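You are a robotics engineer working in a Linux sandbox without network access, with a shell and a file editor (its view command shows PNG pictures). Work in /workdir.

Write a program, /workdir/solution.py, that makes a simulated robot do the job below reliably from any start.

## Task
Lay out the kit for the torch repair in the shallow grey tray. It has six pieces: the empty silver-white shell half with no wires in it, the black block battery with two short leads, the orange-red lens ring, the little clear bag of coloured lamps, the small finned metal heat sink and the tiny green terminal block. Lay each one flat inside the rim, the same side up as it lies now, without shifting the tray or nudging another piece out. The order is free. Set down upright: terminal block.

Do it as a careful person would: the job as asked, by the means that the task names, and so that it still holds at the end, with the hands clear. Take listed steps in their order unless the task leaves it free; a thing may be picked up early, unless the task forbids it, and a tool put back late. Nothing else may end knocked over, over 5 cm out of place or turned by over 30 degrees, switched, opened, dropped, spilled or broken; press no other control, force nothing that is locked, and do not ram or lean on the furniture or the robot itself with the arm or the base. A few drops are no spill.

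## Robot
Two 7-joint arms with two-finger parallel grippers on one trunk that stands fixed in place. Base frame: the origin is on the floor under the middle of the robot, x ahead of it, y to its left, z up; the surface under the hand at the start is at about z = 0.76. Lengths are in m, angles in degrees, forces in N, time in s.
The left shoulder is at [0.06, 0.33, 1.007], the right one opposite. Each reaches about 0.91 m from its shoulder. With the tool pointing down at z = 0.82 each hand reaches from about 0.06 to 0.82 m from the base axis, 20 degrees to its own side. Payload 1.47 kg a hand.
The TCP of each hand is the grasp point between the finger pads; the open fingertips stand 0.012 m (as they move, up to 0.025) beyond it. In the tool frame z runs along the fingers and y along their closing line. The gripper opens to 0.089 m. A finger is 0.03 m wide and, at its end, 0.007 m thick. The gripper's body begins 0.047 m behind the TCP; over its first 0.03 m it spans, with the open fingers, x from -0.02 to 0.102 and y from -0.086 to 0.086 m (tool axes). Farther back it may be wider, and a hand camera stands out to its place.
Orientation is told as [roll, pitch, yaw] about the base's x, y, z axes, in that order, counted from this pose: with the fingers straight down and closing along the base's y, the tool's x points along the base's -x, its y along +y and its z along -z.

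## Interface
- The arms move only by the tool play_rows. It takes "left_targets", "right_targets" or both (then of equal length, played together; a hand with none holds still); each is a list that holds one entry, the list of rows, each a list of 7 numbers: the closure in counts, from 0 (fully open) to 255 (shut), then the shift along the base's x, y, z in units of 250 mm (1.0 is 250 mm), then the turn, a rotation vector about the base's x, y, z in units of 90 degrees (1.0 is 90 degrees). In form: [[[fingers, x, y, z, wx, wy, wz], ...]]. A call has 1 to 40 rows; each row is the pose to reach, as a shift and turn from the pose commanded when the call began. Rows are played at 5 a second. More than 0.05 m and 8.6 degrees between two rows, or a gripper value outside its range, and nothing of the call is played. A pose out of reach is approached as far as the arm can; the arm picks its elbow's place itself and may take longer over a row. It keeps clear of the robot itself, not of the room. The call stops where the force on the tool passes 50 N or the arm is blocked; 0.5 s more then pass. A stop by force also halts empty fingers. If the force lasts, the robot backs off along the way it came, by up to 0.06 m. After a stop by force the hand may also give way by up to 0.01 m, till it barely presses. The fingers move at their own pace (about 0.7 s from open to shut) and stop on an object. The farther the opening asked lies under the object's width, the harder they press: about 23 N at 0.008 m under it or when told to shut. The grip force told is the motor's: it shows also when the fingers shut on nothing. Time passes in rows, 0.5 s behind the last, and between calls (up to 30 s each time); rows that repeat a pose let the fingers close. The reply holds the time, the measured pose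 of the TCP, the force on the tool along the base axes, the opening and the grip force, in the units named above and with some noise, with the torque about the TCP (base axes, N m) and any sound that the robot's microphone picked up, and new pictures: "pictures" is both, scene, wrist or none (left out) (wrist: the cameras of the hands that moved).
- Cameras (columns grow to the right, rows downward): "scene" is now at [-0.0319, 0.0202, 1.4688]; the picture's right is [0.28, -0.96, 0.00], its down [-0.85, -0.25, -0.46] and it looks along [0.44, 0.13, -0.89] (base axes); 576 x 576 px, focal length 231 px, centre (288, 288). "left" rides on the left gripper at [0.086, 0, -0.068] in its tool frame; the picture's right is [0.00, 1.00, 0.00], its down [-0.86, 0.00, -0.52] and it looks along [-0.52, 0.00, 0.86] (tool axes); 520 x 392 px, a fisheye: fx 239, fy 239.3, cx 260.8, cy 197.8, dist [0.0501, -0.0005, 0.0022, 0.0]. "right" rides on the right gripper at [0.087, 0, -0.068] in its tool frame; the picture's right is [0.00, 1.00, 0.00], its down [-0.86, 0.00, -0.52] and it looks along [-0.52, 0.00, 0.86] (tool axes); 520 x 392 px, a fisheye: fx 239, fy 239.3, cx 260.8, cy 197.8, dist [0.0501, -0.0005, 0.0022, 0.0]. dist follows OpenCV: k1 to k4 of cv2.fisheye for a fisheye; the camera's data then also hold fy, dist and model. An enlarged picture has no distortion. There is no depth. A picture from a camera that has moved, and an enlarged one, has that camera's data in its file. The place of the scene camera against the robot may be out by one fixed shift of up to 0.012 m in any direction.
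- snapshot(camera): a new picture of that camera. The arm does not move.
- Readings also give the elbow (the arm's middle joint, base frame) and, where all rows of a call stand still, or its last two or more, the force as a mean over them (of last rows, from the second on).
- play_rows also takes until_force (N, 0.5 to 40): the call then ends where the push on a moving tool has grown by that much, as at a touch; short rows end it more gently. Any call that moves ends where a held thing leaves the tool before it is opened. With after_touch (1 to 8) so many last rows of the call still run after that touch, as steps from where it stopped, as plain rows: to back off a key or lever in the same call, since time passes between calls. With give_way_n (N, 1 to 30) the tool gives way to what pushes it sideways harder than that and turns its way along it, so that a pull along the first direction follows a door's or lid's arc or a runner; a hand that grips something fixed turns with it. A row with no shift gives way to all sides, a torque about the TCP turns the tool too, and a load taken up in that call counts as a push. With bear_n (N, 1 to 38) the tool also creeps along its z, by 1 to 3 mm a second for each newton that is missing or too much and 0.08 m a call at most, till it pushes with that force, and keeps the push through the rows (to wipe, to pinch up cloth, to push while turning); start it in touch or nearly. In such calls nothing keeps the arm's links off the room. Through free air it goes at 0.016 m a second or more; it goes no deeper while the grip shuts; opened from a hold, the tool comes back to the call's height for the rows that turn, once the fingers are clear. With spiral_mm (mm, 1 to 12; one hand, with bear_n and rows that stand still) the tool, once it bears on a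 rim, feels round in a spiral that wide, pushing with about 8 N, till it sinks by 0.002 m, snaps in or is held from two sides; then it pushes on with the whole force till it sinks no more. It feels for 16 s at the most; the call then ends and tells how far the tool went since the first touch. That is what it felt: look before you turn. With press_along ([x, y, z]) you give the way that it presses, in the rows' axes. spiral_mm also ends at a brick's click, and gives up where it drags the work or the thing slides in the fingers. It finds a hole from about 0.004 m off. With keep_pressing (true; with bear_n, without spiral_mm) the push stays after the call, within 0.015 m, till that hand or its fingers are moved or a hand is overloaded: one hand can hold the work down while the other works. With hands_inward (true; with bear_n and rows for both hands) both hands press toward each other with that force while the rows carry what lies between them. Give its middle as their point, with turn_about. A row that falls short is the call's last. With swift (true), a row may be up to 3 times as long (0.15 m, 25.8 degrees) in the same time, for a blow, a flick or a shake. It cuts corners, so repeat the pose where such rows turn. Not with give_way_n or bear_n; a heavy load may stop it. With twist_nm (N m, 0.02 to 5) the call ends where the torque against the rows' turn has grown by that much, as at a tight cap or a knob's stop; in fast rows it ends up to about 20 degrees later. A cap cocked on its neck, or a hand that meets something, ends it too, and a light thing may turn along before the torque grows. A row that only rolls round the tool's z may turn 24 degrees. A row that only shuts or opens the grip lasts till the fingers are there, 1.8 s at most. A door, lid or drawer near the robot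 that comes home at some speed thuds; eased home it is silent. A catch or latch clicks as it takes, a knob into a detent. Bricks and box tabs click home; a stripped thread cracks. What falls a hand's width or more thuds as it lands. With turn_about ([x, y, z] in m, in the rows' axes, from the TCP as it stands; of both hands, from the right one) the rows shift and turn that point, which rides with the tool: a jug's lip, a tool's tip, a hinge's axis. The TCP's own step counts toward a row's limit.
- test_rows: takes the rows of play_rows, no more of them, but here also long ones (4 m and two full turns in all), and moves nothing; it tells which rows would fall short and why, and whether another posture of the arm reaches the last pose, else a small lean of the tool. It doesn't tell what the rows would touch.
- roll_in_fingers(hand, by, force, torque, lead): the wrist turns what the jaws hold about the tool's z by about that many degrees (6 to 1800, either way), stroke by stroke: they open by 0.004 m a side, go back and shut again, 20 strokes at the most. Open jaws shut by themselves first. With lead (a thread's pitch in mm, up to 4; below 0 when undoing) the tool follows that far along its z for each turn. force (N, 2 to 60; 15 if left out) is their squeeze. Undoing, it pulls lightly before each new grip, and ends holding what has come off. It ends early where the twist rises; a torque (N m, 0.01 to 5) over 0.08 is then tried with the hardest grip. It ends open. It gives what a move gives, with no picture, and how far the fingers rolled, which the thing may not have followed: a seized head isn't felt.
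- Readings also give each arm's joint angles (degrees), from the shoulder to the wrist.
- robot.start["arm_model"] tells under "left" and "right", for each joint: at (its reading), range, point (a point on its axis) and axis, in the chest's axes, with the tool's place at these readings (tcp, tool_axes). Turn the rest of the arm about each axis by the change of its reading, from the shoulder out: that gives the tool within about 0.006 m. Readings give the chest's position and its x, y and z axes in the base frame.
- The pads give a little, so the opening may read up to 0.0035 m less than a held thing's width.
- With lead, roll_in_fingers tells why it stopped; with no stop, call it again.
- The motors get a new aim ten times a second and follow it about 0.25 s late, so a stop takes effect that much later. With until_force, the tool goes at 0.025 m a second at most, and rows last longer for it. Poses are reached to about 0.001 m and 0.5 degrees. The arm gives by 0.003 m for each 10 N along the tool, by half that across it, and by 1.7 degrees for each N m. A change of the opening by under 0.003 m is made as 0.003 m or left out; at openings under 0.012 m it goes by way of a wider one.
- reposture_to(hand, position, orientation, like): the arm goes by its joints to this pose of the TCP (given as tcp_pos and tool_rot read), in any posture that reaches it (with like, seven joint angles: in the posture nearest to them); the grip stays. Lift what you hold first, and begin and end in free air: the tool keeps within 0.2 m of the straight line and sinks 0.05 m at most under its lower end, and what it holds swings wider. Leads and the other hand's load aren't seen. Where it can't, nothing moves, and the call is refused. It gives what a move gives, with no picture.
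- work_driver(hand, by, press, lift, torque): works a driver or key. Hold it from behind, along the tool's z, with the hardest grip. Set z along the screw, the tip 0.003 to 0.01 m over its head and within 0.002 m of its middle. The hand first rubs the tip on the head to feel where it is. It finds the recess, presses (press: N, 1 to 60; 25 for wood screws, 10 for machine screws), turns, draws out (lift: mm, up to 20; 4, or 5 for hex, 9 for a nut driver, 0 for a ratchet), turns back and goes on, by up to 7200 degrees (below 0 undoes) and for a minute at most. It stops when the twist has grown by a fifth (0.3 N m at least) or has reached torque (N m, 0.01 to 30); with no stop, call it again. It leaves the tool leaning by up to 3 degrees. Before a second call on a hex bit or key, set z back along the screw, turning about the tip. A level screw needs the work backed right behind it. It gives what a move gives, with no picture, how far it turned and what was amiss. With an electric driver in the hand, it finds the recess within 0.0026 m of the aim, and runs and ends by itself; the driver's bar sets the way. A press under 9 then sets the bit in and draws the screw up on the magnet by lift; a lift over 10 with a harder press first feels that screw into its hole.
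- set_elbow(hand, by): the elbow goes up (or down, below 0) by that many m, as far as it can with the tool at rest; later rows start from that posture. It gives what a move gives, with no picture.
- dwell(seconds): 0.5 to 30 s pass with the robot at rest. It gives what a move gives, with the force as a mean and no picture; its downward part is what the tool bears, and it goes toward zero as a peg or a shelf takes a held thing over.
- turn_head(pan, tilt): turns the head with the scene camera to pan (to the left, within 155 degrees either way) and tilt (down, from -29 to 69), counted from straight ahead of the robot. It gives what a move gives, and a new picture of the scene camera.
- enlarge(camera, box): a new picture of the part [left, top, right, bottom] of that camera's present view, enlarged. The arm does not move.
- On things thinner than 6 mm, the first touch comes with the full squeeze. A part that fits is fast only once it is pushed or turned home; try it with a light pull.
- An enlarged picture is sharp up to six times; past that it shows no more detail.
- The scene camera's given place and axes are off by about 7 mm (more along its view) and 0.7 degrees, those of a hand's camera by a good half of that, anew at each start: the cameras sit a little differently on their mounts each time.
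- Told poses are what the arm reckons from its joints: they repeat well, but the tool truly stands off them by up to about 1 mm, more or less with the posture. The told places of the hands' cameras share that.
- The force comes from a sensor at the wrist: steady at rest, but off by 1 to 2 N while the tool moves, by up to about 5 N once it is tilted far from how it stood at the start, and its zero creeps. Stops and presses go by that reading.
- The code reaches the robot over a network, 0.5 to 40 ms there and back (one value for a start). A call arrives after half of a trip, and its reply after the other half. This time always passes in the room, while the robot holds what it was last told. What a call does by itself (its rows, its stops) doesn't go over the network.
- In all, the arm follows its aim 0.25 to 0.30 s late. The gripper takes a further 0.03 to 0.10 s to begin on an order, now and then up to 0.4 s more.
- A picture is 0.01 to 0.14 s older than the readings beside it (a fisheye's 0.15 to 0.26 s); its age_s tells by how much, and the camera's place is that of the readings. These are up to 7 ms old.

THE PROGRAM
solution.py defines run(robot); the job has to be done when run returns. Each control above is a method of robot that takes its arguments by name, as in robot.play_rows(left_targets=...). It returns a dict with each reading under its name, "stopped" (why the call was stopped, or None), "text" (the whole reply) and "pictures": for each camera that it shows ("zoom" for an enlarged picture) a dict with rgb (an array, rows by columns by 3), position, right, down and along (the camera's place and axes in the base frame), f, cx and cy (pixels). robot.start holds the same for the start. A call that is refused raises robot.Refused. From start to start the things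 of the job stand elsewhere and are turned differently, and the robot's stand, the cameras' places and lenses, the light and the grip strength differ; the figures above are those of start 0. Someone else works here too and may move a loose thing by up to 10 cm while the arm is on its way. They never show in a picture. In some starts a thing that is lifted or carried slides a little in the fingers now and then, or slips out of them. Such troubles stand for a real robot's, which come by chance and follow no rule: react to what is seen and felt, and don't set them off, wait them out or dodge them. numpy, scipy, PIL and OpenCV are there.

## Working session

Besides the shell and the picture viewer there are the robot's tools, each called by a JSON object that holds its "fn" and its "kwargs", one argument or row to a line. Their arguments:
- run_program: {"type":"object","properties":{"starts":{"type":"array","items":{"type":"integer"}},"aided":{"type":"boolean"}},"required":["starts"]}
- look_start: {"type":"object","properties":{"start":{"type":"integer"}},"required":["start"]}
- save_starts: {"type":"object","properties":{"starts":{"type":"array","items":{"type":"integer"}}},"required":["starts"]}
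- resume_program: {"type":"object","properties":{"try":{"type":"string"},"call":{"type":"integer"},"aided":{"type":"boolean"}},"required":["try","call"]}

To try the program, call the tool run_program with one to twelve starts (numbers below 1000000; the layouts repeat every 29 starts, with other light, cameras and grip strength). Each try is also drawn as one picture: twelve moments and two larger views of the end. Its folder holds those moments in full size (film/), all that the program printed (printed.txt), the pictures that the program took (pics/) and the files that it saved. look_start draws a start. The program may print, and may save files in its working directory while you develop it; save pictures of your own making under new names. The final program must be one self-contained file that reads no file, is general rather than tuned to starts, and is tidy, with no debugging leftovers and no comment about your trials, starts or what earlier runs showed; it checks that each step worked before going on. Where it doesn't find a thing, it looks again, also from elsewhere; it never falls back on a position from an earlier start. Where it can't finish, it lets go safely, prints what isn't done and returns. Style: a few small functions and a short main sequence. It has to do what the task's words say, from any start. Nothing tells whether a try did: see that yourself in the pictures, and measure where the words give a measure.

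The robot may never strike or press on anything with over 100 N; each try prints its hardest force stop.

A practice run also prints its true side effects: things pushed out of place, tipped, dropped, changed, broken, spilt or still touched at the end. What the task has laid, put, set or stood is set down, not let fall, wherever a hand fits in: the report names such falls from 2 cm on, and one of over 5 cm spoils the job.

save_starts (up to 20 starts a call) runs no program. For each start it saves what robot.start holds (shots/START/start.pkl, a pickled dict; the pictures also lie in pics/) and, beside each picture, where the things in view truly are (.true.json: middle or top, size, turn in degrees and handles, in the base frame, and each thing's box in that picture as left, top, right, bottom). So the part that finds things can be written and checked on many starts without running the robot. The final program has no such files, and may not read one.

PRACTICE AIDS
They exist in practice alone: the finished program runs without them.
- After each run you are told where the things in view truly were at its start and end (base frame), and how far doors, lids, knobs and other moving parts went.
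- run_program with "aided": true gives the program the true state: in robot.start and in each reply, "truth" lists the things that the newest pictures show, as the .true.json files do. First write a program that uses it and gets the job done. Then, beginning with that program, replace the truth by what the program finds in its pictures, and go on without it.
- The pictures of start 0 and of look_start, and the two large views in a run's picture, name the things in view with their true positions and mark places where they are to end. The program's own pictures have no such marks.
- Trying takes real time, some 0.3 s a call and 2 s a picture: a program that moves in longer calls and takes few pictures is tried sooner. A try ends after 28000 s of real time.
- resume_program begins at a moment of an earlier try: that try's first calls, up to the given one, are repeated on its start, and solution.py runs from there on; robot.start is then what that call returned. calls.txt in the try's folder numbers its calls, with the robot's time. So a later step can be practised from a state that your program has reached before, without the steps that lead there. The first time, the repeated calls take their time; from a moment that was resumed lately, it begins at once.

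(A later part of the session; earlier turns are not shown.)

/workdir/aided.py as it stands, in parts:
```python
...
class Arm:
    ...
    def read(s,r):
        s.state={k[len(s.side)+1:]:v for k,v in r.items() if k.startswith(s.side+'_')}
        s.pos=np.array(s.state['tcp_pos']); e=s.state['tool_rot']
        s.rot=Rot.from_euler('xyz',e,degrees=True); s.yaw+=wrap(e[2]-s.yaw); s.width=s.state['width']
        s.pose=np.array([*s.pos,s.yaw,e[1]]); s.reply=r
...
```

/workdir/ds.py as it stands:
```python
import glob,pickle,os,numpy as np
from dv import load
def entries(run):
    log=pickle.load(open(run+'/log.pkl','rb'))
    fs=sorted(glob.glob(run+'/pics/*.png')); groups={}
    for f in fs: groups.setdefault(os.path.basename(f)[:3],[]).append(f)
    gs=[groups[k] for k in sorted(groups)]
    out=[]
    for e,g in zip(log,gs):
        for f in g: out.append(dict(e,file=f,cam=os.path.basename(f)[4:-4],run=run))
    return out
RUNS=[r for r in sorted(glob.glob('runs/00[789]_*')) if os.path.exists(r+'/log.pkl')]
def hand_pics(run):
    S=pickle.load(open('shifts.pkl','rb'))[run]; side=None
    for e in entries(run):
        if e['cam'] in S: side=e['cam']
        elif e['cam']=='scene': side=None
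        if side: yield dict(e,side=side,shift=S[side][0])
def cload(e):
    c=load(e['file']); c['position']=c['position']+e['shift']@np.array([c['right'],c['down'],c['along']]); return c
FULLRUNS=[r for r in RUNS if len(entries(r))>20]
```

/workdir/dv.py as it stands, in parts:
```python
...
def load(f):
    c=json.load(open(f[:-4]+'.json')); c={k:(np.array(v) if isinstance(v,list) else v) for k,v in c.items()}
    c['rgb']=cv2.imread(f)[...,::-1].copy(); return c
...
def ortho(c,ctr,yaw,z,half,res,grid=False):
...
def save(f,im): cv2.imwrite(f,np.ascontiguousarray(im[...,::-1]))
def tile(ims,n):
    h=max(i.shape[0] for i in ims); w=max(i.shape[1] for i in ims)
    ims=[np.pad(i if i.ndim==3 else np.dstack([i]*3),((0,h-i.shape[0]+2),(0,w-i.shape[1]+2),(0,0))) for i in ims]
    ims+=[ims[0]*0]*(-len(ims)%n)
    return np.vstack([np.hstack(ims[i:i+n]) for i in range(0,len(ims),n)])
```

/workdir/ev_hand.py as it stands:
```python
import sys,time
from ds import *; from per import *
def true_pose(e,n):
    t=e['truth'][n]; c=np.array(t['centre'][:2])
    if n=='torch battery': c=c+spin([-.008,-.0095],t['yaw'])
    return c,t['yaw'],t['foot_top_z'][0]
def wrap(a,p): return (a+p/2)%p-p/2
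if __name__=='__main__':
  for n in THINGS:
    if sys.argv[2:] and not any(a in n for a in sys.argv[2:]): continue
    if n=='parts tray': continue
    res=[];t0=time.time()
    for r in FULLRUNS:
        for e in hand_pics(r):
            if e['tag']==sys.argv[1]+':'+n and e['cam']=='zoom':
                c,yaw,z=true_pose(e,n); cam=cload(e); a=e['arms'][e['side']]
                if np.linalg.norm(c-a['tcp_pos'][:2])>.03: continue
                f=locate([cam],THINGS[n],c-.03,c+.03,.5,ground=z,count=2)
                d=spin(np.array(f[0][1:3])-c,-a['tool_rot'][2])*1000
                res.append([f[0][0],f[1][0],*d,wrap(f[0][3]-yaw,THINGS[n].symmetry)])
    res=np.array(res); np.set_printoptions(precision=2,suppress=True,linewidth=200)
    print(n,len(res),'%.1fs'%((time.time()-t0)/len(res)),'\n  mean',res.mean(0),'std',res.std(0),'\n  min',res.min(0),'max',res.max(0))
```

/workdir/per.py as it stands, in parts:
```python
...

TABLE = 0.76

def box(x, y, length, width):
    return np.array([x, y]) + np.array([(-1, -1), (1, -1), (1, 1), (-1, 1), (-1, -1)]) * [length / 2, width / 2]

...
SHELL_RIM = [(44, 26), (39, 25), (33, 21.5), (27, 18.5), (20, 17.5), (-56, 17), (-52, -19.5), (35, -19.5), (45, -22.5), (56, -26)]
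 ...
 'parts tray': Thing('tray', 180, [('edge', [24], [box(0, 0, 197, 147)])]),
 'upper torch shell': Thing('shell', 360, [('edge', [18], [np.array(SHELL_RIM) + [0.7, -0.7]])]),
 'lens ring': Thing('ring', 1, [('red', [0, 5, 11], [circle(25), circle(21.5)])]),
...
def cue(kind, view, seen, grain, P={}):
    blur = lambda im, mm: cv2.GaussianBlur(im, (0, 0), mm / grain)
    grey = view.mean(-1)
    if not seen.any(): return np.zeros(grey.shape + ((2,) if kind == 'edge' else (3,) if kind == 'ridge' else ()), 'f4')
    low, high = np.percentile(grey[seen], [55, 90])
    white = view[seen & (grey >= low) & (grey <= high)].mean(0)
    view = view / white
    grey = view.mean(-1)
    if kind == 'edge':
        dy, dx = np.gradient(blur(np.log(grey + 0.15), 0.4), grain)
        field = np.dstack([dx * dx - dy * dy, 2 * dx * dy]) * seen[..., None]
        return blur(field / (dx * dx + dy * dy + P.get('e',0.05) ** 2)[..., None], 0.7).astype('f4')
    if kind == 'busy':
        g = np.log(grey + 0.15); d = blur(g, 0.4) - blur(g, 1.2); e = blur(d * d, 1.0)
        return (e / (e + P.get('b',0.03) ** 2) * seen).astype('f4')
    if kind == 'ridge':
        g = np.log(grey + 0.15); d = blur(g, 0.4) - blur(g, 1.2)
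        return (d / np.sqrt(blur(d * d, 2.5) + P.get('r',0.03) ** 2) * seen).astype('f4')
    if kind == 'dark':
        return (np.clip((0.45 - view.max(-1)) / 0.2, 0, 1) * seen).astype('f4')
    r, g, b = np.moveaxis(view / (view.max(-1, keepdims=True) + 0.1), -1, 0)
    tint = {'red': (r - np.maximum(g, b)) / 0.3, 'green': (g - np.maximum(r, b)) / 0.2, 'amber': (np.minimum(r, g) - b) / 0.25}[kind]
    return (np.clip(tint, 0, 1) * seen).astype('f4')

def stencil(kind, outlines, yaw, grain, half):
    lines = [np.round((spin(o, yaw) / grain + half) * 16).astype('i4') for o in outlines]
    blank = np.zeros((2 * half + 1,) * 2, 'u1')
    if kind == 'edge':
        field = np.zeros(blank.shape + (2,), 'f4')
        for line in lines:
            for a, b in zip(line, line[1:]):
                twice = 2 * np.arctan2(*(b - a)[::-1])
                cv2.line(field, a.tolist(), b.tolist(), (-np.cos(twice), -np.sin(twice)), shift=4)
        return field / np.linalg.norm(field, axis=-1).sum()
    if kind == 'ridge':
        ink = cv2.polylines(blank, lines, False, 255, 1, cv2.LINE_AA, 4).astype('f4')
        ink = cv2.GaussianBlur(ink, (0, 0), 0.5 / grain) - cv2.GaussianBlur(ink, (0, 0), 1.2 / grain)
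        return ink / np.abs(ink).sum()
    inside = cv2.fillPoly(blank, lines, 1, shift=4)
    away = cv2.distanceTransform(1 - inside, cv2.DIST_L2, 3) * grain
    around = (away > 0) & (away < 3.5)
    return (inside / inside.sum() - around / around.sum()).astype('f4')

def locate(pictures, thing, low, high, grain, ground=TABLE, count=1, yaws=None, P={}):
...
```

{"fn": "run_program", "kwargs": {
  "starts": [15,16,17,18,19,20,21,22,23,24,25,26],
  "aided": true
}}

```text
start 15: the program ran to its end; ended at 11 s after 15 calls; force stops 0; side effects: none; picture: runs/010_start15/film.png
truly, at the start (base frame, m): lens ring middle [0.73, 0.087, 0.765], turned -90.0 degrees; parts tray top [0.44, 0.11, 0.764], turned -90.0 degrees; upper torch shell middle [0.285, 0.188, 0.771], turned 16.0 degrees; torch battery middle [0.474, -0.068, 0.77], turned -90.0 degrees; small parts bag middle [0.411, -0.255, 0.766], turned -179.0 degrees; used heat sink middle [0.271, 0.045, 0.766], turned 132.0 degrees; terminal block middle [0.328, -0.318, 0.766], turned -137.0 degrees; volume knob middle [0.558, 0.364, 0.771], turned to 70.0 degrees (shut 0.0, open 270.0); phone middle [0.601, 0.286, 0.764], turned -78.0 degrees; parts tray middle [0.44, 0.11, 0.772], turned -90.0 degrees; bass knob middle [0.554, 0.383, 0.771], turned to -0.0 degrees (shut -135.0, open 135.0); treble knob middle [0.549, 0.402, 0.771], turned to 50.0 degrees (shut -135.0, open 135.0); red clip jaw middle [0.63, 0.171, 0.767], turned to -0.0 degrees (shut 0.0, open 14.0); amplifier middle [0.607, 0.395, 0.77], turned 102.0 degrees; torch reflector middle [0.611, 0.093, 0.777], turned -58.0 degrees; block battery middle [0.505, -0.229, 0.768], turned 82.0 degrees
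truly, at the end (base frame, m): lens ring middle [0.73, 0.087, 0.765], turned -90.0 degrees; parts tray top [0.44, 0.11, 0.764], turned -90.0 degrees; upper torch shell middle [0.285, 0.188, 0.771], turned 16.0 degrees; torch battery middle [0.474, -0.068, 0.77], turned -90.0 degrees; small parts bag middle [0.411, -0.255, 0.766], turned -179.0 degrees; used heat sink middle [0.271, 0.045, 0.766], turned 132.0 degrees; terminal block middle [0.328, -0.318, 0.766], turned -137.0 degrees
truly, parts that move: volume knob turns from 0 (shut) to 270 (open) degrees: 70 at the start, 70 to 70 on the way, 70 at the end; bass knob turns from -135 (shut) to 135 (open) degrees: -0 at the start, -0 to -0 on the way, -0 at the end; treble knob turns from -135 (shut) to 135 (open) degrees: 50 at the start, 50 to 50 on the way, 50 at the end; red clip jaw turns from 0 (shut) to 14 (open) degrees: -0 at the start, -0 to -0 on the way, -0 at the end

start 16: the program ran to its end; ended at 10 s after 15 calls; force stops 0; side effects: none; picture: runs/010_start16/film.png
truly, at the start (base frame, m): lens ring middle [0.73, -0.013, 0.765], turned -90.0 degrees; parts tray top [0.333, 0.022, 0.764], turned 4.0 degrees; upper torch shell middle [0.451, 0.273, 0.771], turned 118.0 degrees; torch battery middle [0.338, -0.324, 0.77], turned 150.0 degrees; small parts bag middle [0.348, -0.143, 0.766], turned -127.0 degrees; used heat sink middle [0.297, -0.406, 0.766], turned -55.0 degrees; terminal block middle [0.406, -0.237, 0.766], turned -8.0 degrees; red clip jaw middle [0.63, 0.071, 0.767], turned to -0.0 degrees (shut 0.0, open 14.0); black lamp wire middle [0.639, 0.013, 0.782]; torch reflector middle [0.611, -0.007, 0.777], turned -58.0 degrees; phone middle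 [0.601, 0.186, 0.764], turned -78.0 degrees; yellow lamp wire middle [0.645, 0.003, 0.779]; torch switch board middle [0.67, 0.038, 0.773], turned -146.0 degrees; small black clip jaw middle [0.685, 0.093, 0.767], turned to -0.0 degrees (shut 0.0, open 14.0); lower torch shell middle [0.675, 0.038, 0.769], turned -141.0 degrees; volume knob middle [0.558, 0.264, 0.771], turned to 70.0 degrees (shut 0.0, open 270.0)
truly, at the end (base frame, m): lens ring middle [0.73, -0.013, 0.765], turned -90.0 degrees; parts tray top [0.333, 0.022, 0.764], turned 4.0 degrees; upper torch shell middle [0.451, 0.273, 0.771], turned 118.0 degrees; torch battery middle [0.338, -0.324, 0.77], turned 150.0 degrees; small parts bag middle [0.348, -0.143, 0.766], turned -127.0 degrees; used heat sink middle [0.297, -0.406, 0.766], turned -55.0 degrees; terminal block middle [0.406, -0.237, 0.766], turned -8.0 degrees; sponge middle [0.37, 0.85, 0.776]
truly, parts that move: red clip jaw turns from 0 (shut) to 14 (open) degrees: -0 at the start, -0 to -0 on the way, -0 at the end; small black clip jaw turns from 0 (shut) to 14 (open) degrees: -0 at the start, -0 to -0 on the way, -0 at the end; volume knob turns from 0 (shut) to 270 (open) degrees: 70 at the start, 70 to 70 on the way, 70 at the end

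start 17: the program ran to its end; ended at 9 s after 15 calls; force stops 0; side effects: none; picture: runs/010_start17/film.png
truly, at the start (base frame, m): lens ring middle [0.73, 0.037, 0.765], turned -90.0 degrees; parts tray top [0.354, 0.108, 0.764], turned -27.0 degrees; upper torch shell middle [0.433, 0.311, 0.771], turned -91.0 degrees; torch battery middle [0.377, -0.167, 0.77], turned 45.0 degrees; small parts bag middle [0.332, -0.319, 0.766], turned -127.0 degrees; used heat sink middle [0.416, -0.098, 0.766], turned 22.0 degrees; terminal block middle [0.443, -0.244, 0.766], turned -19.0 degrees; stylus middle [0.52, -0.101, 0.764], turned 75.0 degrees; block battery middle [0.505, -0.279, 0.768], turned 82.0 degrees; parts tray middle [0.354, 0.108, 0.772], turned -27.0 degrees; circuit board middle [0.605, -0.195, 0.767], turned -84.0 degrees; red probe middle [0.562, -0.316, 0.765], turned 90.0 degrees; volume knob middle [0.558, 0.314, 0.771], turned to 70.0 degrees (shut 0.0, open 270.0); glass fuse middle [0.506, -0.36, 0.763], turned -75.0 degrees; bass knob middle [0.554, 0.333, 0.771], turned to -0.0 degrees (shut -135.0, open 135.0); phone middle [0.601, 0.236, 0.764], turned -78.0 degrees
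truly, at the end (base frame, m): lens ring middle [0.73, 0.037, 0.765], turned -90.0 degrees; parts tray top [0.354, 0.108, 0.764], turned -27.0 degrees; upper torch shell middle [0.433, 0.311, 0.771], turned -91.0 degrees; torch battery middle [0.377, -0.167, 0.77], turned 45.0 degrees; small parts bag middle [0.332, -0.319, 0.766], turned -127.0 degrees; used heat sink middle [0.416, -0.098, 0.766], turned 22.0 degrees; terminal block middle [0.443, -0.244, 0.766], turned -19.0 degrees; sponge middle [0.37, 0.9, 0.776]
truly, parts that move: volume knob turns from 0 (shut) to 270 (open) degrees: 70 at the start, 70 to 70 on the way, 70 at the end; bass knob turns from -135 (shut) to 135 (open) degrees: -0 at the start, -0 to -0 on the way, -0 at the end

start 18: the program ran to its end; ended at 9 s after 15 calls; force stops 0; side effects: none; picture: runs/010_start18/film.png
truly, at the start (base frame, m): lens ring middle [0.78, 0.037, 0.765], turned -90.0 degrees; parts tray top [0.317, 0.106, 0.764], turned -91.0 degrees; upper torch shell middle [0.433, 0.384, 0.771], turned 50.0 degrees; torch battery middle [0.346, -0.036, 0.77], turned -7.0 degrees; small parts bag middle [0.48, -0.121, 0.766], turned 38.0 degrees; used heat sink middle [0.395, -0.165, 0.766], turned -174.0 degrees; terminal block middle [0.464, -0.295, 0.766], turned 65.0 degrees; parts tray middle [0.317, 0.106, 0.772], turned -91.0 degrees; stylus middle [0.57, -0.101, 0.764], turned 75.0 degrees; block battery middle [0.555, -0.279, 0.768], turned 82.0 degrees; volume knob middle [0.608, 0.314, 0.771], turned to 70.0 degrees (shut 0.0, open 270.0); bass knob middle [0.604, 0.333, 0.771], turned to -0.0 degrees (shut -135.0, open 135.0); treble knob middle [0.599, 0.352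, 0.771], turned to 50.0 degrees (shut -135.0, open 135.0); circuit board middle [0.655, -0.195, 0.767], turned -84.0 degrees; phone middle [0.651, 0.236, 0.764], turned -78.0 degrees; glass fuse middle [0.556, -0.36, 0.763], turned -75.0 degrees
truly, at the end (base frame, m): lens ring middle [0.78, 0.037, 0.765], turned -90.0 degrees; parts tray top [0.317, 0.106, 0.764], turned -91.0 degrees; upper torch shell middle [0.433, 0.384, 0.771], turned 50.0 degrees; torch battery middle [0.346, -0.036, 0.77], turned -7.0 degrees; small parts bag middle [0.48, -0.121, 0.766], turned 38.0 degrees; used heat sink middle [0.395, -0.165, 0.766], turned -174.0 degrees; terminal block middle [0.464, -0.295, 0.766], turned 65.0 degrees; sponge middle [0.42, 0.9, 0.776]
truly, parts that move: volume knob turns from 0 (shut) to 270 (open) degrees: 70 at the start, 70 to 70 on the way, 70 at the end; bass knob turns from -135 (shut) to 135 (open) degrees: -0 at the start, -0 to -0 on the way, -0 at the end; treble knob turns from -135 (shut) to 135 (open) degrees: 50 at the start, 50 to 50 on the way, 50 at the end

start 19: the program ran to its end; ended at 10 s after 15 calls; force stops 0; side effects: none; picture: runs/010_start19/film.png
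truly, at the start (base frame, m): lens ring middle [0.73, 0.087, 0.765], turned -90.0 degrees; parts tray top [0.343, 0.078, 0.764], turned -171.0 degrees; upper torch shell middle [0.354, 0.329, 0.771], turned 152.0 degrees; torch battery middle [0.397, -0.199, 0.77], turned 151.0 degrees; small parts bag middle [0.268, -0.223, 0.766], turned -110.0 degrees; used heat sink middle [0.457, -0.279, 0.766], turned -50.0 degrees; terminal block middle [0.396, -0.067, 0.766], turned -101.0 degrees; phone middle [0.601, 0.286, 0.764], turned -78.0 degrees; volume knob middle [0.558, 0.364, 0.771], turned to 70.0 degrees (shut 0.0, open 270.0); red clip jaw middle [0.63, 0.171, 0.767], turned to -0.0 degrees (shut 0.0, open 14.0); bass knob middle [0.554, 0.383, 0.771], turned to -0.0 degrees (shut -135.0, open 135.0); torch reflector middle [0.611, 0.093, 0.777], turned -58.0 degrees; block battery middle [0.505, -0.229, 0.768], turned 82.0 degrees; treble knob middle [0.549, 0.402, 0.771], turned to 50.0 degrees (shut -135.0, open 135.0); small black clip jaw middle [0.685, 0.193, 0.767], turned to -0.0 degrees (shut 0.0, open 14.0); torch switch board middle [0.67, 0.138, 0.773], turned -146.0 degrees
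truly, at the end (base frame, m): lens ring middle [0.73, 0.087, 0.765], turned -90.0 degrees; parts tray top [0.343, 0.078, 0.764], turned -171.0 degrees; upper torch shell middle [0.354, 0.329, 0.771], turned 152.0 degrees; torch battery middle [0.397, -0.199, 0.77], turned 151.0 degrees; small parts bag middle [0.268, -0.223, 0.766], turned -110.0 degrees; used heat sink middle [0.457, -0.279, 0.766], turned -50.0 degrees; terminal block middle [0.396, -0.067, 0.766], turned -101.0 degrees
truly, parts that move: volume knob turns from 0 (shut) to 270 (open) degrees: 70 at the start, 70 to 70 on the way, 70 at the end; red clip jaw turns from 0 (shut) to 14 (open) degrees: -0 at the start, -0 to -0 on the way, -0 at the end; bass knob turns from -135 (shut) to 135 (open) degrees: -0 at the start, -0 to -0 on the way, -0 at the end; treble knob turns from -135 (shut) to 135 (open) degrees: 50 at the start, 50 to 50 on the way, 50 at the end; small black clip jaw turns from 0 (shut) to 14 (open) degrees: -0 at the start, -0 to -0 on the way, -0 at the end

start 20: the program ran to its end; ended at 9 s after 15 calls; force stops 0; side effects: none; picture: runs/010_start20/film.png
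truly, at the start (base frame, m): lens ring middle [0.73, 0.037, 0.765], turned -90.0 degrees; parts tray top [0.371, 0.175, 0.764], turned 70.0 degrees; upper torch shell middle [0.364, 0.414, 0.771], turned 104.0 degrees; torch battery middle [0.427, -0.098, 0.77], turned 42.0 degrees; small parts bag middle [0.272, -0.3, 0.766], turned -41.0 degrees; used heat sink middle [0.351, -0.35, 0.766], turned 167.0 degrees; terminal block middle [0.42, -0.351, 0.766], turned -45.0 degrees; parts tray middle [0.371, 0.175, 0.772], turned 70.0 degrees; volume knob middle [0.558, 0.314, 0.771], turned to 70.0 degrees (shut 0.0, open 270.0); stylus middle [0.52, -0.101, 0.764], turned 75.0 degrees; bass knob middle [0.554, 0.333, 0.771], turned to -0.0 degrees (shut -135.0, open 135.0); treble knob middle [0.549, 0.352, 0.771], turned to 50.0 degrees (shut -135.0, open 135.0); phone middle [0.601, 0.236, 0.764], turned -78.0 degrees; block battery middle [0.505, -0.279, 0.768], turned 82.0 degrees; amplifier middle [0.607, 0.345, 0.77], turned 102.0 degrees; red clip jaw middle [0.63, 0.121, 0.767], turned to -0.0 degrees (shut 0.0, open 14.0)
truly, at the end (base frame, m): lens ring middle [0.73, 0.037, 0.765], turned -90.0 degrees; parts tray top [0.371, 0.175, 0.764], turned 70.0 degrees; upper torch shell middle [0.364, 0.414, 0.771], turned 104.0 degrees; torch battery middle [0.427, -0.098, 0.77], turned 42.0 degrees; small parts bag middle [0.272, -0.3, 0.766], turned -41.0 degrees; used heat sink middle [0.351, -0.35, 0.766], turned 167.0 degrees; terminal block middle [0.42, -0.351, 0.766], turned -45.0 degrees; sponge middle [0.37, 0.9, 0.776]
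truly, parts that move: volume knob turns from 0 (shut) to 270 (open) degrees: 70 at the start, 70 to 70 on the way, 70 at the end; bass knob turns from -135 (shut) to 135 (open) degrees: -0 at the start, -0 to -0 on the way, -0 at the end; treble knob turns from -135 (shut) to 135 (open) degrees: 50 at the start, 50 to 50 on the way, 50 at the end; red clip jaw turns from 0 (shut) to 14 (open) degrees: -0 at the start, -0 to -0 on the way, -0 at the end

start 21: the program ran to its end; ended at 10 s after 13 calls; force stops 0; side effects: none; picture: runs/010_start21/film.png
truly, at the start (base frame, m): lens ring middle [0.78, 0.087, 0.765], turned -90.0 degrees; parts tray top [0.36, 0.051, 0.764], turned 177.0 degrees; upper torch shell middle [0.491, 0.455, 0.771], turned -73.0 degrees; torch battery middle [0.378, -0.241, 0.77], turned 106.0 degrees; small parts bag middle [0.407, -0.126, 0.766], turned 164.0 degrees; used heat sink middle [0.409, -0.311, 0.766], turned 26.0 degrees; terminal block middle [0.363, -0.07, 0.766], turned -2.0 degrees; block battery middle [0.555, -0.229, 0.768], turned 82.0 degrees; stylus middle [0.57, -0.051, 0.764], turned 75.0 degrees; glass fuse middle [0.556, -0.31, 0.763], turned -75.0 degrees; red probe middle [0.612, -0.266, 0.765], turned 90.0 degrees; circuit board middle [0.655, -0.145, 0.767], turned -84.0 degrees; black probe middle [0.662, -0.266, 0.766], turned 90.0 degrees; parts tray middle [0.36, 0.051, 0.772], turned 177.0 degrees; black probe lead middle [0.693, -0.366, 0.766]; volume knob middle [0.608, 0.364, 0.771], turned to 70.0 degrees (shut 0.0, open 270.0)
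truly, at the end (base frame, m): lens ring middle [0.78, 0.087, 0.765], turned -90.0 degrees; parts tray top [0.36, 0.051, 0.764], turned 177.0 degrees; upper torch shell middle [0.491, 0.455, 0.771], turned -73.0 degrees; torch battery middle [0.378, -0.241, 0.77], turned 106.0 degrees; small parts bag middle [0.407, -0.126, 0.766], turned 164.0 degrees; used heat sink middle [0.409, -0.311, 0.766], turned 26.0 degrees; terminal block middle [0.363, -0.07, 0.766], turned -2.0 degrees
truly, parts that move: volume knob turns from 0 (shut) to 270 (open) degrees: 70 at the start, 70 to 70 on the way, 70 at the end

start 22: the program ran to its end; ended at 9 s after 17 calls; force stops 0; side effects: none; picture: runs/010_start22/film.png
truly, at the start (base frame, m): lens ring middle [0.73, 0.087, 0.765], turned -90.0 degrees; parts tray top [0.351, 0.072, 0.764], turned 83.0 degrees; upper torch shell middle [0.426, 0.355, 0.771], turned 68.0 degrees; torch battery middle [0.482, 0.076, 0.77], turned 9.0 degrees; small parts bag middle [0.236, -0.168, 0.766], turned -94.0 degrees; used heat sink middle [0.265, -0.112, 0.766], turned 125.0 degrees; terminal block middle [0.354, -0.209, 0.766], turned 114.0 degrees; stylus middle [0.52, -0.051, 0.764], turned 75.0 degrees; block battery middle [0.505, -0.229, 0.768], turned 82.0 degrees; circuit board middle [0.605, -0.145, 0.767], turned -84.0 degrees; red probe middle [0.562, -0.266, 0.765], turned 90.0 degrees; glass fuse middle [0.506, -0.31, 0.763], turned -75.0 degrees; parts tray middle [0.351, 0.072, 0.772], turned 83.0 degrees; volume knob middle [0.558, 0.364, 0.771], turned to 70.0 degrees (shut 0.0, open 270.0); phone middle [0.601, 0.286, 0.764], turned -78.0 degrees; black probe middle [0.612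, -0.266, 0.766], turned 90.0 degrees
truly, at the end (base frame, m): lens ring middle [0.73, 0.087, 0.765], turned -90.0 degrees; parts tray top [0.351, 0.072, 0.764], turned 83.0 degrees; upper torch shell middle [0.426, 0.355, 0.771], turned 68.0 degrees; torch battery middle [0.482, 0.076, 0.77], turned 9.0 degrees; small parts bag middle [0.236, -0.168, 0.766], turned -94.0 degrees; used heat sink middle [0.265, -0.112, 0.766], turned 125.0 degrees; terminal block middle [0.354, -0.209, 0.766], turned 114.0 degrees
truly, parts that move: volume knob turns from 0 (shut) to 270 (open) degrees: 70 at the start, 70 to 70 on the way, 70 at the end

start 23: the program ran to its end; ended at 9 s after 15 calls; force stops 0; side effects: none; picture: runs/010_start23/film.png
truly, at the start (base frame, m): lens ring middle [0.78, 0.087, 0.765], turned -90.0 degrees; parts tray top [0.382, 0.104, 0.764], turned 50.0 degrees; upper torch shell middle [0.351, 0.393, 0.771], turned 56.0 degrees; torch battery middle [0.322, -0.092, 0.77], turned -49.0 degrees; small parts bag middle [0.333, -0.261, 0.766], turned 34.0 degrees; used heat sink middle [0.44, -0.09, 0.766], turned 106.0 degrees; terminal block middle [0.268, -0.157, 0.766], turned -141.0 degrees; block battery middle [0.555, -0.229, 0.768], turned 82.0 degrees; stylus middle [0.57, -0.05, 0.764], turned 75.0 degrees; circuit board middle [0.655, -0.145, 0.767], turned -84.0 degrees; glass fuse middle [0.556, -0.31, 0.763], turned -75.0 degrees; red probe middle [0.612, -0.266, 0.765], turned 90.0 degrees; parts tray middle [0.382, 0.104, 0.772], turned 50.0 degrees; black probe middle [0.662, -0.266, 0.766], turned 90.0 degrees; volume knob middle [0.608, 0.364, 0.771], turned to 70.0 degrees (shut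 0.0, open 270.0); torch reflector middle [0.661, 0.093, 0.777], turned -58.0 degrees
truly, at the end (base frame, m): lens ring middle [0.78, 0.087, 0.765], turned -90.0 degrees; parts tray top [0.382, 0.104, 0.764], turned 50.0 degrees; upper torch shell middle [0.351, 0.393, 0.771], turned 56.0 degrees; torch battery middle [0.322, -0.092, 0.77], turned -49.0 degrees; small parts bag middle [0.333, -0.261, 0.766], turned 34.0 degrees; used heat sink middle [0.44, -0.09, 0.766], turned 106.0 degrees; terminal block middle [0.268, -0.157, 0.766], turned -141.0 degrees
truly, parts that move: volume knob turns from 0 (shut) to 270 (open) degrees: 70 at the start, 70 to 70 on the way, 70 at the end

start 24: the program ran to its end; ended at 10 s after 15 calls; force stops 0; side effects: none; picture: runs/010_start24/film.png
truly, at the start (base frame, m): lens ring middle [0.73, 0.087, 0.765], turned -90.0 degrees; parts tray top [0.44, 0.11, 0.764], turned -90.0 degrees; upper torch shell middle [0.299, 0.454, 0.771], turned -139.0 degrees; torch battery middle [0.307, 0.07, 0.77], turned 57.0 degrees; small parts bag middle [0.448, -0.074, 0.766], turned -131.0 degrees; used heat sink middle [0.346, -0.22, 0.766], turned -128.0 degrees; terminal block middle [0.382, -0.102, 0.766], turned -92.0 degrees; phone middle [0.601, 0.286, 0.764], turned -78.0 degrees; parts tray middle [0.44, 0.11, 0.772], turned -90.0 degrees; volume knob middle [0.558, 0.364, 0.771], turned to 70.0 degrees (shut 0.0, open 270.0); bass knob middle [0.554, 0.383, 0.771], turned to -0.0 degrees (shut -135.0, open 135.0); red clip jaw middle [0.63, 0.171, 0.767], turned to -0.0 degrees (shut 0.0, open 14.0); treble knob middle [0.549, 0.402, 0.771], turned to 50.0 degrees (shut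 -135.0, open 135.0); torch reflector middle [0.611, 0.093, 0.777], turned -58.0 degrees; amplifier middle [0.607, 0.395, 0.77], turned 102.0 degrees; small black clip jaw middle [0.685, 0.193, 0.767], turned to -0.0 degrees (shut 0.0, open 14.0)
truly, at the end (base frame, m): lens ring middle [0.73, 0.087, 0.765], turned -90.0 degrees; parts tray top [0.44, 0.11, 0.764], turned -90.0 degrees; upper torch shell middle [0.299, 0.454, 0.771], turned -139.0 degrees; torch battery middle [0.307, 0.07, 0.77], turned 57.0 degrees; small parts bag middle [0.448, -0.074, 0.766], turned -131.0 degrees; used heat sink middle [0.346, -0.22, 0.766], turned -128.0 degrees; terminal block middle [0.382, -0.102, 0.766], turned -92.0 degrees
truly, parts that move: volume knob turns from 0 (shut) to 270 (open) degrees: 70 at the start, 70 to 70 on the way, 70 at the end; bass knob turns from -135 (shut) to 135 (open) degrees: -0 at the start, -0 to -0 on the way, -0 at the end; red clip jaw turns from 0 (shut) to 14 (open) degrees: -0 at the start, -0 to -0 on the way, -0 at the end; treble knob turns from -135 (shut) to 135 (open) degrees: 50 at the start, 50 to 50 on the way, 50 at the end; small black clip jaw turns from 0 (shut) to 14 (open) degrees: -0 at the start, -0 to -0 on the way, -0 at the end

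start 25: the program ran to its end; ended at 9 s after 15 calls; force stops 0; side effects: none; picture: runs/010_start25/film.png
truly, at the start (base frame, m): lens ring middle [0.78, 0.087, 0.765], turned -90.0 degrees; parts tray top [0.344, 0.121, 0.764], turned 95.0 degrees; upper torch shell middle [0.317, 0.336, 0.771], turned 122.0 degrees; torch battery middle [0.326, -0.17, 0.77], turned 72.0 degrees; small parts bag middle [0.462, -0.287, 0.766], turned -94.0 degrees; used heat sink middle [0.465, -0.239, 0.766], turned 56.0 degrees; terminal block middle [0.285, -0.11, 0.766], turned 32.0 degrees; block battery middle [0.555, -0.229, 0.768], turned 82.0 degrees; parts tray middle [0.344, 0.121, 0.772], turned 95.0 degrees; glass fuse middle [0.556, -0.31, 0.763], turned -75.0 degrees; stylus middle [0.57, -0.051, 0.764], turned 75.0 degrees; red probe middle [0.612, -0.266, 0.765], turned 90.0 degrees; circuit board middle [0.655, -0.145, 0.767], turned -84.0 degrees; black probe middle [0.662, -0.266, 0.766], turned 90.0 degrees; torch reflector middle [0.661, 0.093, 0.777], turned -58.0 degrees; volume knob middle [0.608, 0.364, 0.771], turned to 70.0 degrees (shut 0.0, open 270.0)
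truly, at the end (base frame, m): lens ring middle [0.78, 0.087, 0.765], turned -90.0 degrees; parts tray top [0.344, 0.121, 0.764], turned 95.0 degrees; upper torch shell middle [0.317, 0.336, 0.771], turned 122.0 degrees; torch battery middle [0.326, -0.17, 0.77], turned 72.0 degrees; small parts bag middle [0.462, -0.287, 0.766], turned -94.0 degrees; used heat sink middle [0.465, -0.239, 0.766], turned 56.0 degrees; terminal block middle [0.285, -0.11, 0.766], turned 32.0 degrees
truly, parts that move: volume knob turns from 0 (shut) to 270 (open) degrees: 70 at the start, 70 to 70 on the way, 70 at the end

start 26: the program ran to its end; ended at 9 s after 15 calls; force stops 0; side effects: none; picture: runs/010_start26/film.png
truly, at the start (base frame, m): lens ring middle [0.73, 0.037, 0.765], turned -90.0 degrees; parts tray top [0.44, 0.06, 0.764], turned -90.0 degrees; upper torch shell middle [0.357, 0.426, 0.771], turned -74.0 degrees; torch battery middle [0.313, 0.053, 0.77], turned 25.0 degrees; small parts bag middle [0.294, -0.254, 0.766], turned -58.0 degrees; used heat sink middle [0.456, -0.127, 0.766], turned -95.0 degrees; terminal block middle [0.274, -0.146, 0.766], turned -94.0 degrees; parts tray middle [0.44, 0.06, 0.772], turned -90.0 degrees; stylus middle [0.52, -0.101, 0.764], turned 75.0 degrees; phone middle [0.601, 0.236, 0.764], turned -78.0 degrees; volume knob middle [0.558, 0.314, 0.771], turned to 70.0 degrees (shut 0.0, open 270.0); red clip jaw middle [0.63, 0.121, 0.767], turned to -0.0 degrees (shut 0.0, open 14.0); torch reflector middle [0.611, 0.043, 0.777], turned -58.0 degrees; block battery middle [0.505, -0.279, 0.768], turned 82.0 degrees; bass knob middle [0.554, 0.333, 0.771], turned to -0.0 degrees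 (shut -135.0, open 135.0); treble knob middle [0.549, 0.352, 0.771], turned to 50.0 degrees (shut -135.0, open 135.0)
truly, at the end (base frame, m): lens ring middle [0.73, 0.037, 0.765], turned -90.0 degrees; parts tray top [0.44, 0.06, 0.764], turned -90.0 degrees; upper torch shell middle [0.357, 0.426, 0.771], turned -74.0 degrees; torch battery middle [0.313, 0.053, 0.77], turned 25.0 degrees; small parts bag middle [0.294, -0.254, 0.766], turned -58.0 degrees; used heat sink middle [0.456, -0.127, 0.766], turned -95.0 degrees; terminal block middle [0.274, -0.146, 0.766], turned -94.0 degrees
truly, parts that move: volume knob turns from 0 (shut) to 270 (open) degrees: 70 at the start, 70 to 70 on the way, 70 at the end; red clip jaw turns from 0 (shut) to 14 (open) degrees: -0 at the start, -0 to -0 on the way, -0 at the end; bass knob turns from -135 (shut) to 135 (open) degrees: -0 at the start, -0 to -0 on the way, -0 at the end; treble knob turns from -135 (shut) to 135 (open) degrees: 50 at the start, 50 to 50 on the way, 50 at the end
```

```bash
cd /workdir && cat > ev_scene.py <<'E'
import sys,time,glob,pickle
from ds import *; from per import *; from ev_hand import true_pose,wrap
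import dv
def stitched(run):
    es=[e for e in entries(run) if e['tag']=='survey']; cs=[load(e['file']) for e in es]; base=cs[0]; k=6
    out=np.zeros((576*k,576*k,3),'u1'); have=np.zeros(out.shape[:2],bool)
    out[:]=cv2.resize(base['rgb'],None,fx=k,fy=k,interpolation=cv2.INTER_CUBIC)
    pic=dict(base,f=base['f']*k,cx=base['cx']*k,cy=base['cy']*k)
    for c in cs[1:]:
        s=pic['f']/c['f']; M=np.array([[s,0,pic['cx']-s*c['cx']+.5*s-.5],[0,s,pic['cy']-s*c['cy']+.5*s-.5]])
        cv2.warpAffine(c['rgb'],M,out.shape[1::-1],out,cv2.INTER_NEAREST if abs(s-1)<.002 else cv2.INTER_LINEAR,cv2.BORDER_TRANSPARENT)
    return dict(pic,rgb=out),es[-1]
SURV=[r for r in sorted(glob.glob('runs/010_*'))]+[r for r in RUNS if r[5:8]!='008' or r.split('start')[1] in'3 4 6 7 9 10'.split()]
if __name__=='__main__':
  part=int(sys.argv[1]); R={}
  for r in SURV[part::2]:
    pic,e=stitched(r)
    for n in THINGS:
        if sys.argv[2:] and not any(a in n for a in sys.argv[2:]): continue
        if n not in e['truth']: continue
        c,yaw,z=true_pose(e,n); t0=time.time()
        g={'parts tray':2,'upper torch shell':1.25,'used heat sink':.8}.get(n,1)
        f=locate([pic],THINGS[n],(.2,-.52),(.85,.62),g,count=4)
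        ok=[k for k,q in enumerate(f) if np.hypot(q[1]-c[0],q[2]-c[1])<.035]; bad=[q for k,q in enumerate(f) if k not in ok]
        R.setdefault(n,[]).append((r[5:],ok[0] if ok else -1,f[ok[0]][0] if ok else 0,bad[0],(f[ok[0]][1]-c[0],f[ok[0]][2]-c[1],wrap(f[ok[0]][3]-yaw,THINGS[n].symmetry)) if ok else (0,0,0),time.time()-t0))
  pickle.dump(R,open(f'sc{part}.pkl','wb'))
E
cat > sc.sh <<'E'
export OMP_NUM_THREADS=1 OPENCV_FOR_THREADS_NUM=1
python ev_scene.py 0 "$@" & python ev_scene.py 1 "$@"; wait
python - <<'X'
import pickle,numpy as np
A,B=[pickle.load(open(f'sc{k}.pkl','rb')) for k in(0,1)]
for n in A:
    L=A[n]+B[n]; s=np.array([l[2] for l in L]); b=np.array([l[3][0] for l in L]); d=np.abs([l[4] for l in L]).max(0)
    print(n,len(L),'true %.2f..%.2f med %.2f false %.2f..%.2f'%(s.min(),s.max(),np.median(s),b.min(),b.max()),'min ratio %.2f'%(s/b).min(),'err',np.round(d*[1000,1000,1],1),'%.1fs'%np.mean([l[5] for l in L]))
    for l in sorted(L,key=lambda l:l[2]/l[3][0])[:3]:
        if l[2]<1.25*l[3][0]: print('    ',l[0],l[1],'%.2f'%l[2],np.round(l[3],2))
X
E
time bash sc.sh; python -c "
import pickle
for s in (15,21,22): print(pickle.load(open(f'runs/010_start{s}/out.pkl','rb')))"
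```

```text
[([-69.5, -26.2, -3.0, 128.3, -1.1, 77.9, -87.0], None, 4.6), ([-69.1, -26.5, -3.2, 128.5, -1.5, 77.7, -86.8], None, 9.2), (array([5, 2]), array([ 31, 182]))]
[([-69.5, -26.0, -3.1, 128.1, -1.4, 78.1, -87.0], None, 3.6), ([-69.2, -26.1, -3.2, 128.2, -1.3, 78.0, -86.9], None, 8.5), (array([4, 2]), array([ 80, 183]))]
[([-69.3, -26.2, -3.1, 128.3, -1.3, 77.9, -86.6], None, 4.3), ([-69.1, -26.2, -3.2, 128.3, -1.5, 78.0, -86.5], None, 8.0), (array([6, 2]), array([  0, 180]))]Traceback (most recent call last):
  File "/workdir/ev_scene.py", line 21, in <module>
    c,yaw,z=true_pose(e,n); t0=time.time()
            ~~~~~~~~~^^^^^
  File "/workdir/ev_hand.py", line 6, in true_pose
    return c,t['yaw'],t['foot_top_z'][0]
                      ~^^^^^^^^^^^^^^
KeyError: 'foot_top_z'
Traceback (most recent call last):
  File "/workdir/ev_scene.py", line 21, in <module>
    c,yaw,z=true_pose(e,n); t0=time.time()
            ~~~~~~~~~^^^^^
  File "/workdir/ev_hand.py", line 6, in true_pose
    return c,t['yaw'],t['foot_top_z'][0]
                      ~^^^^^^^^^^^^^^
KeyError: 'foot_top_z'
Traceback (most recent call last):
  File "<stdin>", line 2, in <module>
FileNotFoundError: [Errno 2] No such file or directory: 'sc0.pkl'

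real	0m0.588s
user	0m0.814s
sys	0m0.198s
```

```bash
cd /workdir && sed -i "s/t\['foot_top_z'\]\[0\]/t.get('foot_top_z',[.76])[0]/" ev_hand.py && time bash sc.sh
```

```text
parts tray 27 true 0.46..0.74 med 0.64 false 0.32..0.49 min ratio 1.19 err [32.  12.   2.8] 1.0s
     010_start20 0 0.46 [ 0.38  0.72 -0.51 90.91]
upper torch shell 27 true 0.00..0.64 med 0.53 false 0.56..0.66 min ratio 0.00 err [28.5 24.8  2.1] 5.1s
     010_start19 -1 0.00 [ 6.2000e-01  7.9000e-01 -1.3000e-01  3.5712e+02]
     009_start13 -1 0.00 [ 6.2000e-01  7.4000e-01 -1.7000e-01  3.5997e+02]
     009_start2 -1 0.00 [  0.66   0.78  -0.24 179.99]
lens ring 27 true 0.40..0.54 med 0.50 false 0.12..0.15 min ratio 2.81 err [30. 17.  0.] 0.5s
small parts bag 27 true 0.60..0.71 med 0.64 false 0.16..0.21 min ratio 3.01 err [17. 11.  6.] 1.4s
torch battery 27 true 0.57..0.87 med 0.80 false 0.52..0.62 min ratio 1.02 err [19.7 12.8  6.1] 0.5s
     010_start23 0 0.57 [ 0.56  0.77 -0.17  0.  ]
     009_start1 0 0.69 [ 0.56  0.75 -0.17  0.  ]
     010_start19 0 0.75 [ 0.6   0.76 -0.17  0.  ]
used heat sink 27 true 0.38..0.49 med 0.45 false 0.26..0.35 min ratio 1.27 err [20.8 16.4  9.4] 5.5s
terminal block 27 true 0.00..0.71 med 0.57 false 0.45..0.51 min ratio 0.00 err [19. 11.  9.] 0.4s
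     010_start23 -1 0.00 [ 0.47  0.62 -0.17 96.  ]
     008_start3 -1 0.00 [ 0.46  0.58 -0.17  8.  ]
     008_start6 -1 0.00 [ 0.46  0.6  -0.18  8.  ]
real	3m28.149s
user	6m31.494s
sys	0m6.758s
```

```bash
cd /workdir && cat > t13.py <<'E'
from ev_scene import *
from dv import ortho,save,tile
ims=[]
for r,n in [('010_start23','terminal block'),('008_start3','terminal block'),('008_start6','terminal block'),('010_start23','torch battery'),('009_start1','torch battery'),('010_start19','upper torch shell'),('009_start13','upper torch shell'),('009_start2','upper torch shell'),('010_start20','parts tray'),('010_start24','upper torch shell')]:
    pic,e=stitched('runs/'+r); c,yaw,z=true_pose(e,n); h={'upper torch shell':.09,'parts tray':.14}.get(n,.04)
    ims.append(ortho(pic,c,-90,.77,h,h/175))
save('v/a.png',tile(ims,5))
E
python t13.py && echo ok
```

```text
ok
```

View /workdir/v/a.png

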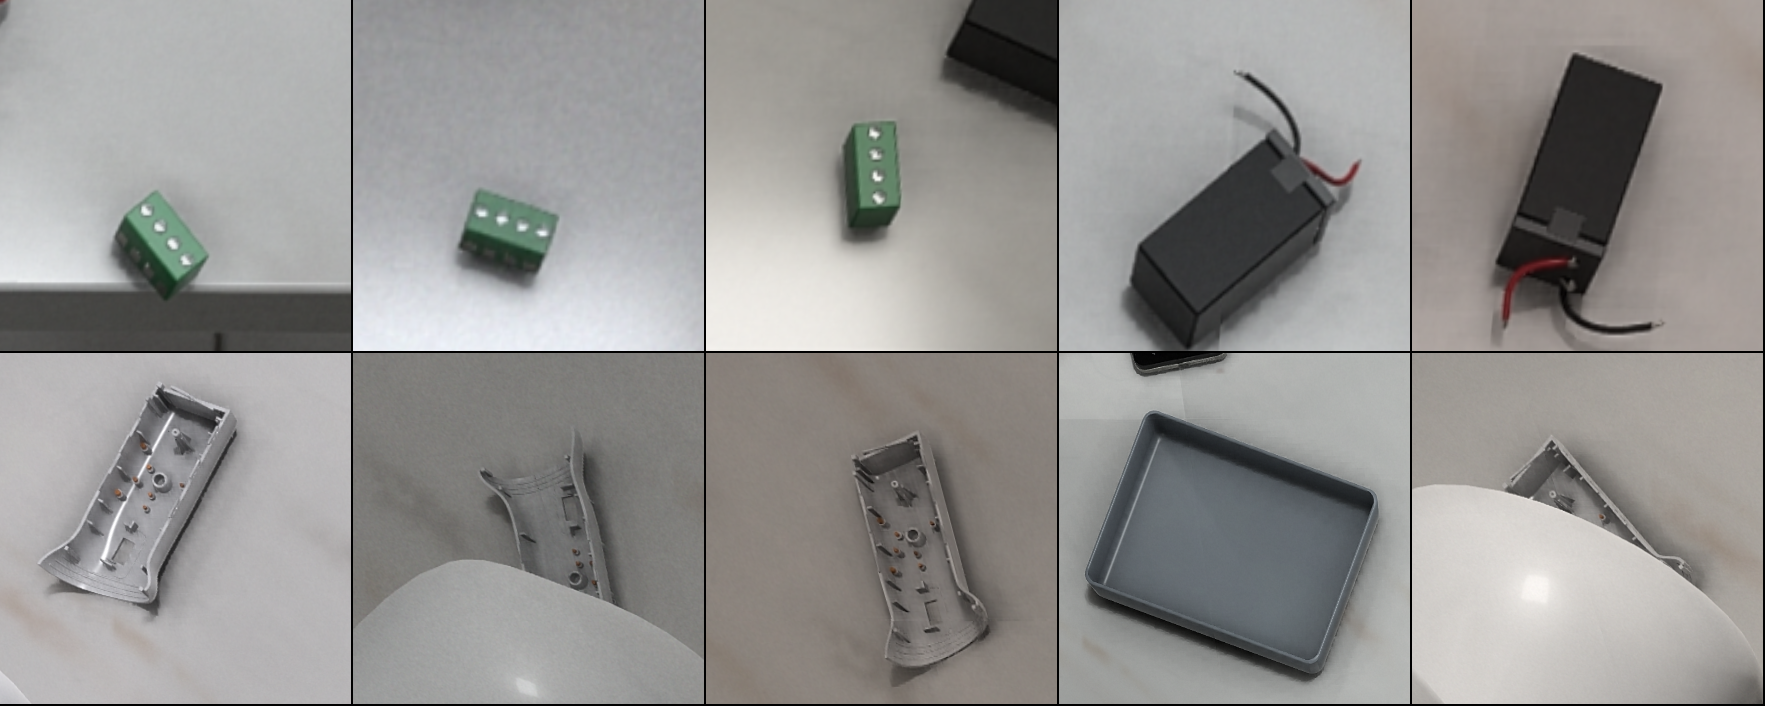

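```bash
cd /workdir && python - <<'E'
import glob,json,numpy as np
from ds import *
P={}
for r in glob.glob('runs/0*/log.pkl'):
    for t in pickle.load(open(r,'rb'))[-1]['truth'].values():
        if 'foot_top_z' in t and t['foot_top_z'][1]>.80: P.setdefault(t['name'],[]).append([*t['centre'][:2],t['foot_top_z'][1]])
for n,a in P.items(): print(n,np.min(a,0),np.max(a,0))
from dv import *
save('v/a.png',tile([load(glob.glob(f'runs/{r}/pics/00[5-6]_scene.png')[0])['rgb'] for r in('010_start21','010_start16','009_start13')],3))
E
```

```text
black probe plug [ 0.661 -0.525  0.804] [ 0.711 -0.425  0.804]
red probe plug [ 0.661 -0.555  0.804] [ 0.661 -0.455  0.804]
torch tail cap [0.57  0.47  0.852] [0.62  0.57  0.852]
pocket torch [0.57  0.47  0.836] [0.62  0.57  0.836]
screw jar lid [ 0.66  -0.82   0.986] [ 0.66  -0.77   0.986]
torch reflector [ 0.611 -0.007  0.802] [0.661 0.093 0.802]
screw jar [ 0.66  -0.82   0.983] [ 0.66  -0.77   0.983]
soldering iron [ 0.785 -0.25   0.807] [ 0.785 -0.15   0.807]
soldering iron rest [ 0.8   -0.25   0.805] [ 0.8   -0.15   0.805]
```

View /workdir/v/a.png

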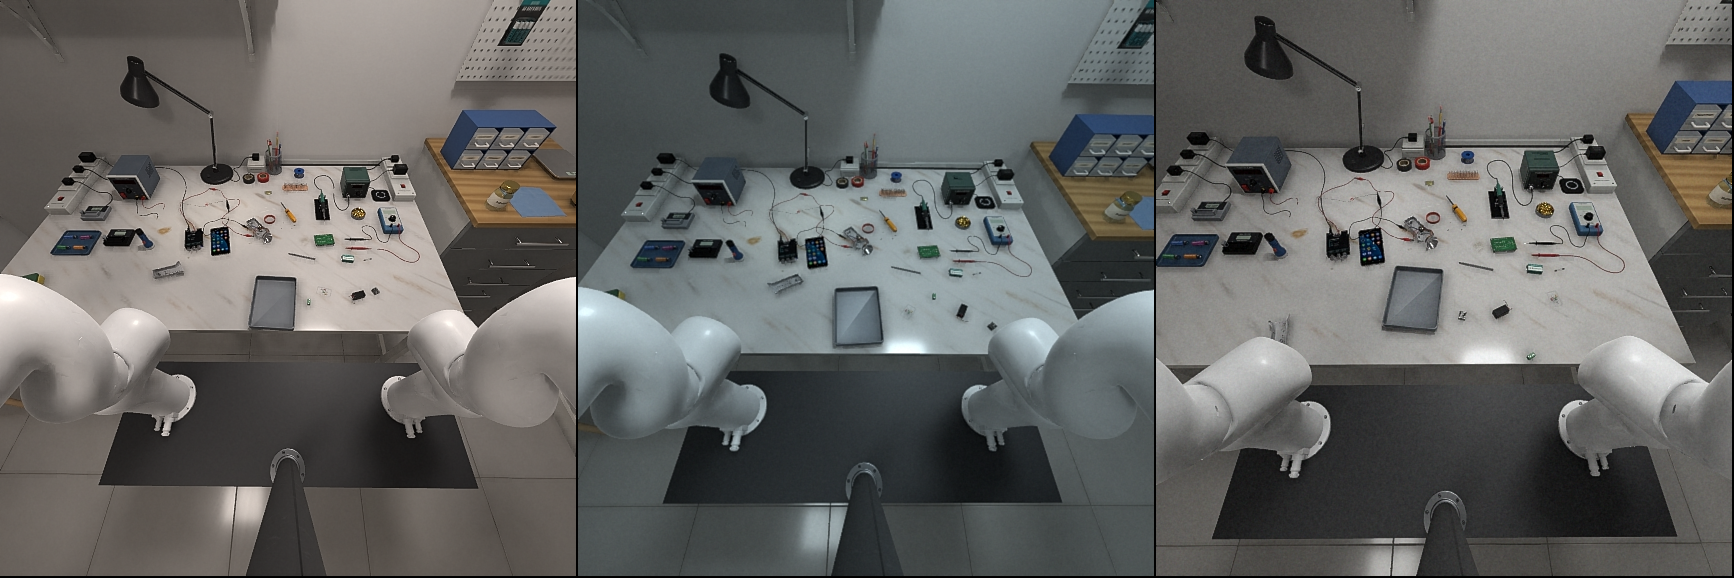

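```bash
cd /workdir && python - <<'E'
s=open('per.py').read()
s=s.replace("""    around = (away > 0) & (away < 3.5)
    return (inside / inside.sum() - around / around.sum()).astype('f4')""","""    around = (away > G['gap']) & (away < G['band'])
    return (inside / inside.sum() - G['k'] * around / around.sum()).astype('f4')""")
s=s.replace("TABLE = 0.76\n","TABLE = 0.76\nimport os\nG=dict(gap=1,band=4.5,k=1.5,dark=.5,close=4); G.update(eval('dict('+os.environ.get('G','')+')'))\n")
s=s.replace("np.clip((0.45 - view.max(-1)) / 0.2, 0, 1)","np.clip((G['dark'] - view.max(-1)) / 0.15, 0, 1)")
s=s.replace("""    return (np.clip(tint, 0, 1) * seen).astype('f4')""","""    tint = (np.clip(tint, 0, 1) * seen).astype('f4')
    n = int(G['close'] / grain) | 1
    return cv2.morphologyEx(tint, cv2.MORPH_CLOSE, np.ones((n, n))) if kind == 'green' else tint""")
s=s.replace("[('edge', [18], [np.array(SHELL_RIM) + [0.7, -0.7]])]","[('edge', [18], [np.array(SHELL_RIM) + [0.7, -0.7]]), ('busy', [6, 18], [np.array(SHELL_RIM) + [0.7, -0.7]])]")
open('per.py','w').write(s)
E
bash sc.sh batt term; G='k=2,gap=1.5,band=6' bash sc.sh batt term shell
```

```text
torch battery 27 true 0.78..0.93 med 0.87 false 0.45..0.57 min ratio 1.41 err [20.4 13.8  6.6] 0.6s
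terminal block 27 true 0.50..0.82 med 0.68 false 0.28..0.34 min ratio 1.72 err [19. 11. 12.] 0.5s
upper torch shell 27 true 0.00..0.31 med 0.00 false 0.22..0.28 min ratio 0.00 err [29.2 15.5  2.1] 5.9s
     010_start15 -1 0.00 [ 0.25  0.49 -0.2  82.85]
     010_start19 -1 0.00 [ 0.28  0.81  0.52 17.14]
     010_start21 -1 0.00 [ 0.25  0.83  0.5  17.14]
torch battery 27 true 0.80..0.94 med 0.88 false 0.46..0.63 min ratio 1.31 err [19.7 13.8  6.1] 0.5s
terminal block 27 true 0.51..0.82 med 0.67 false 0.09..0.27 min ratio 2.67 err [20. 11. 12.] 0.4s
```

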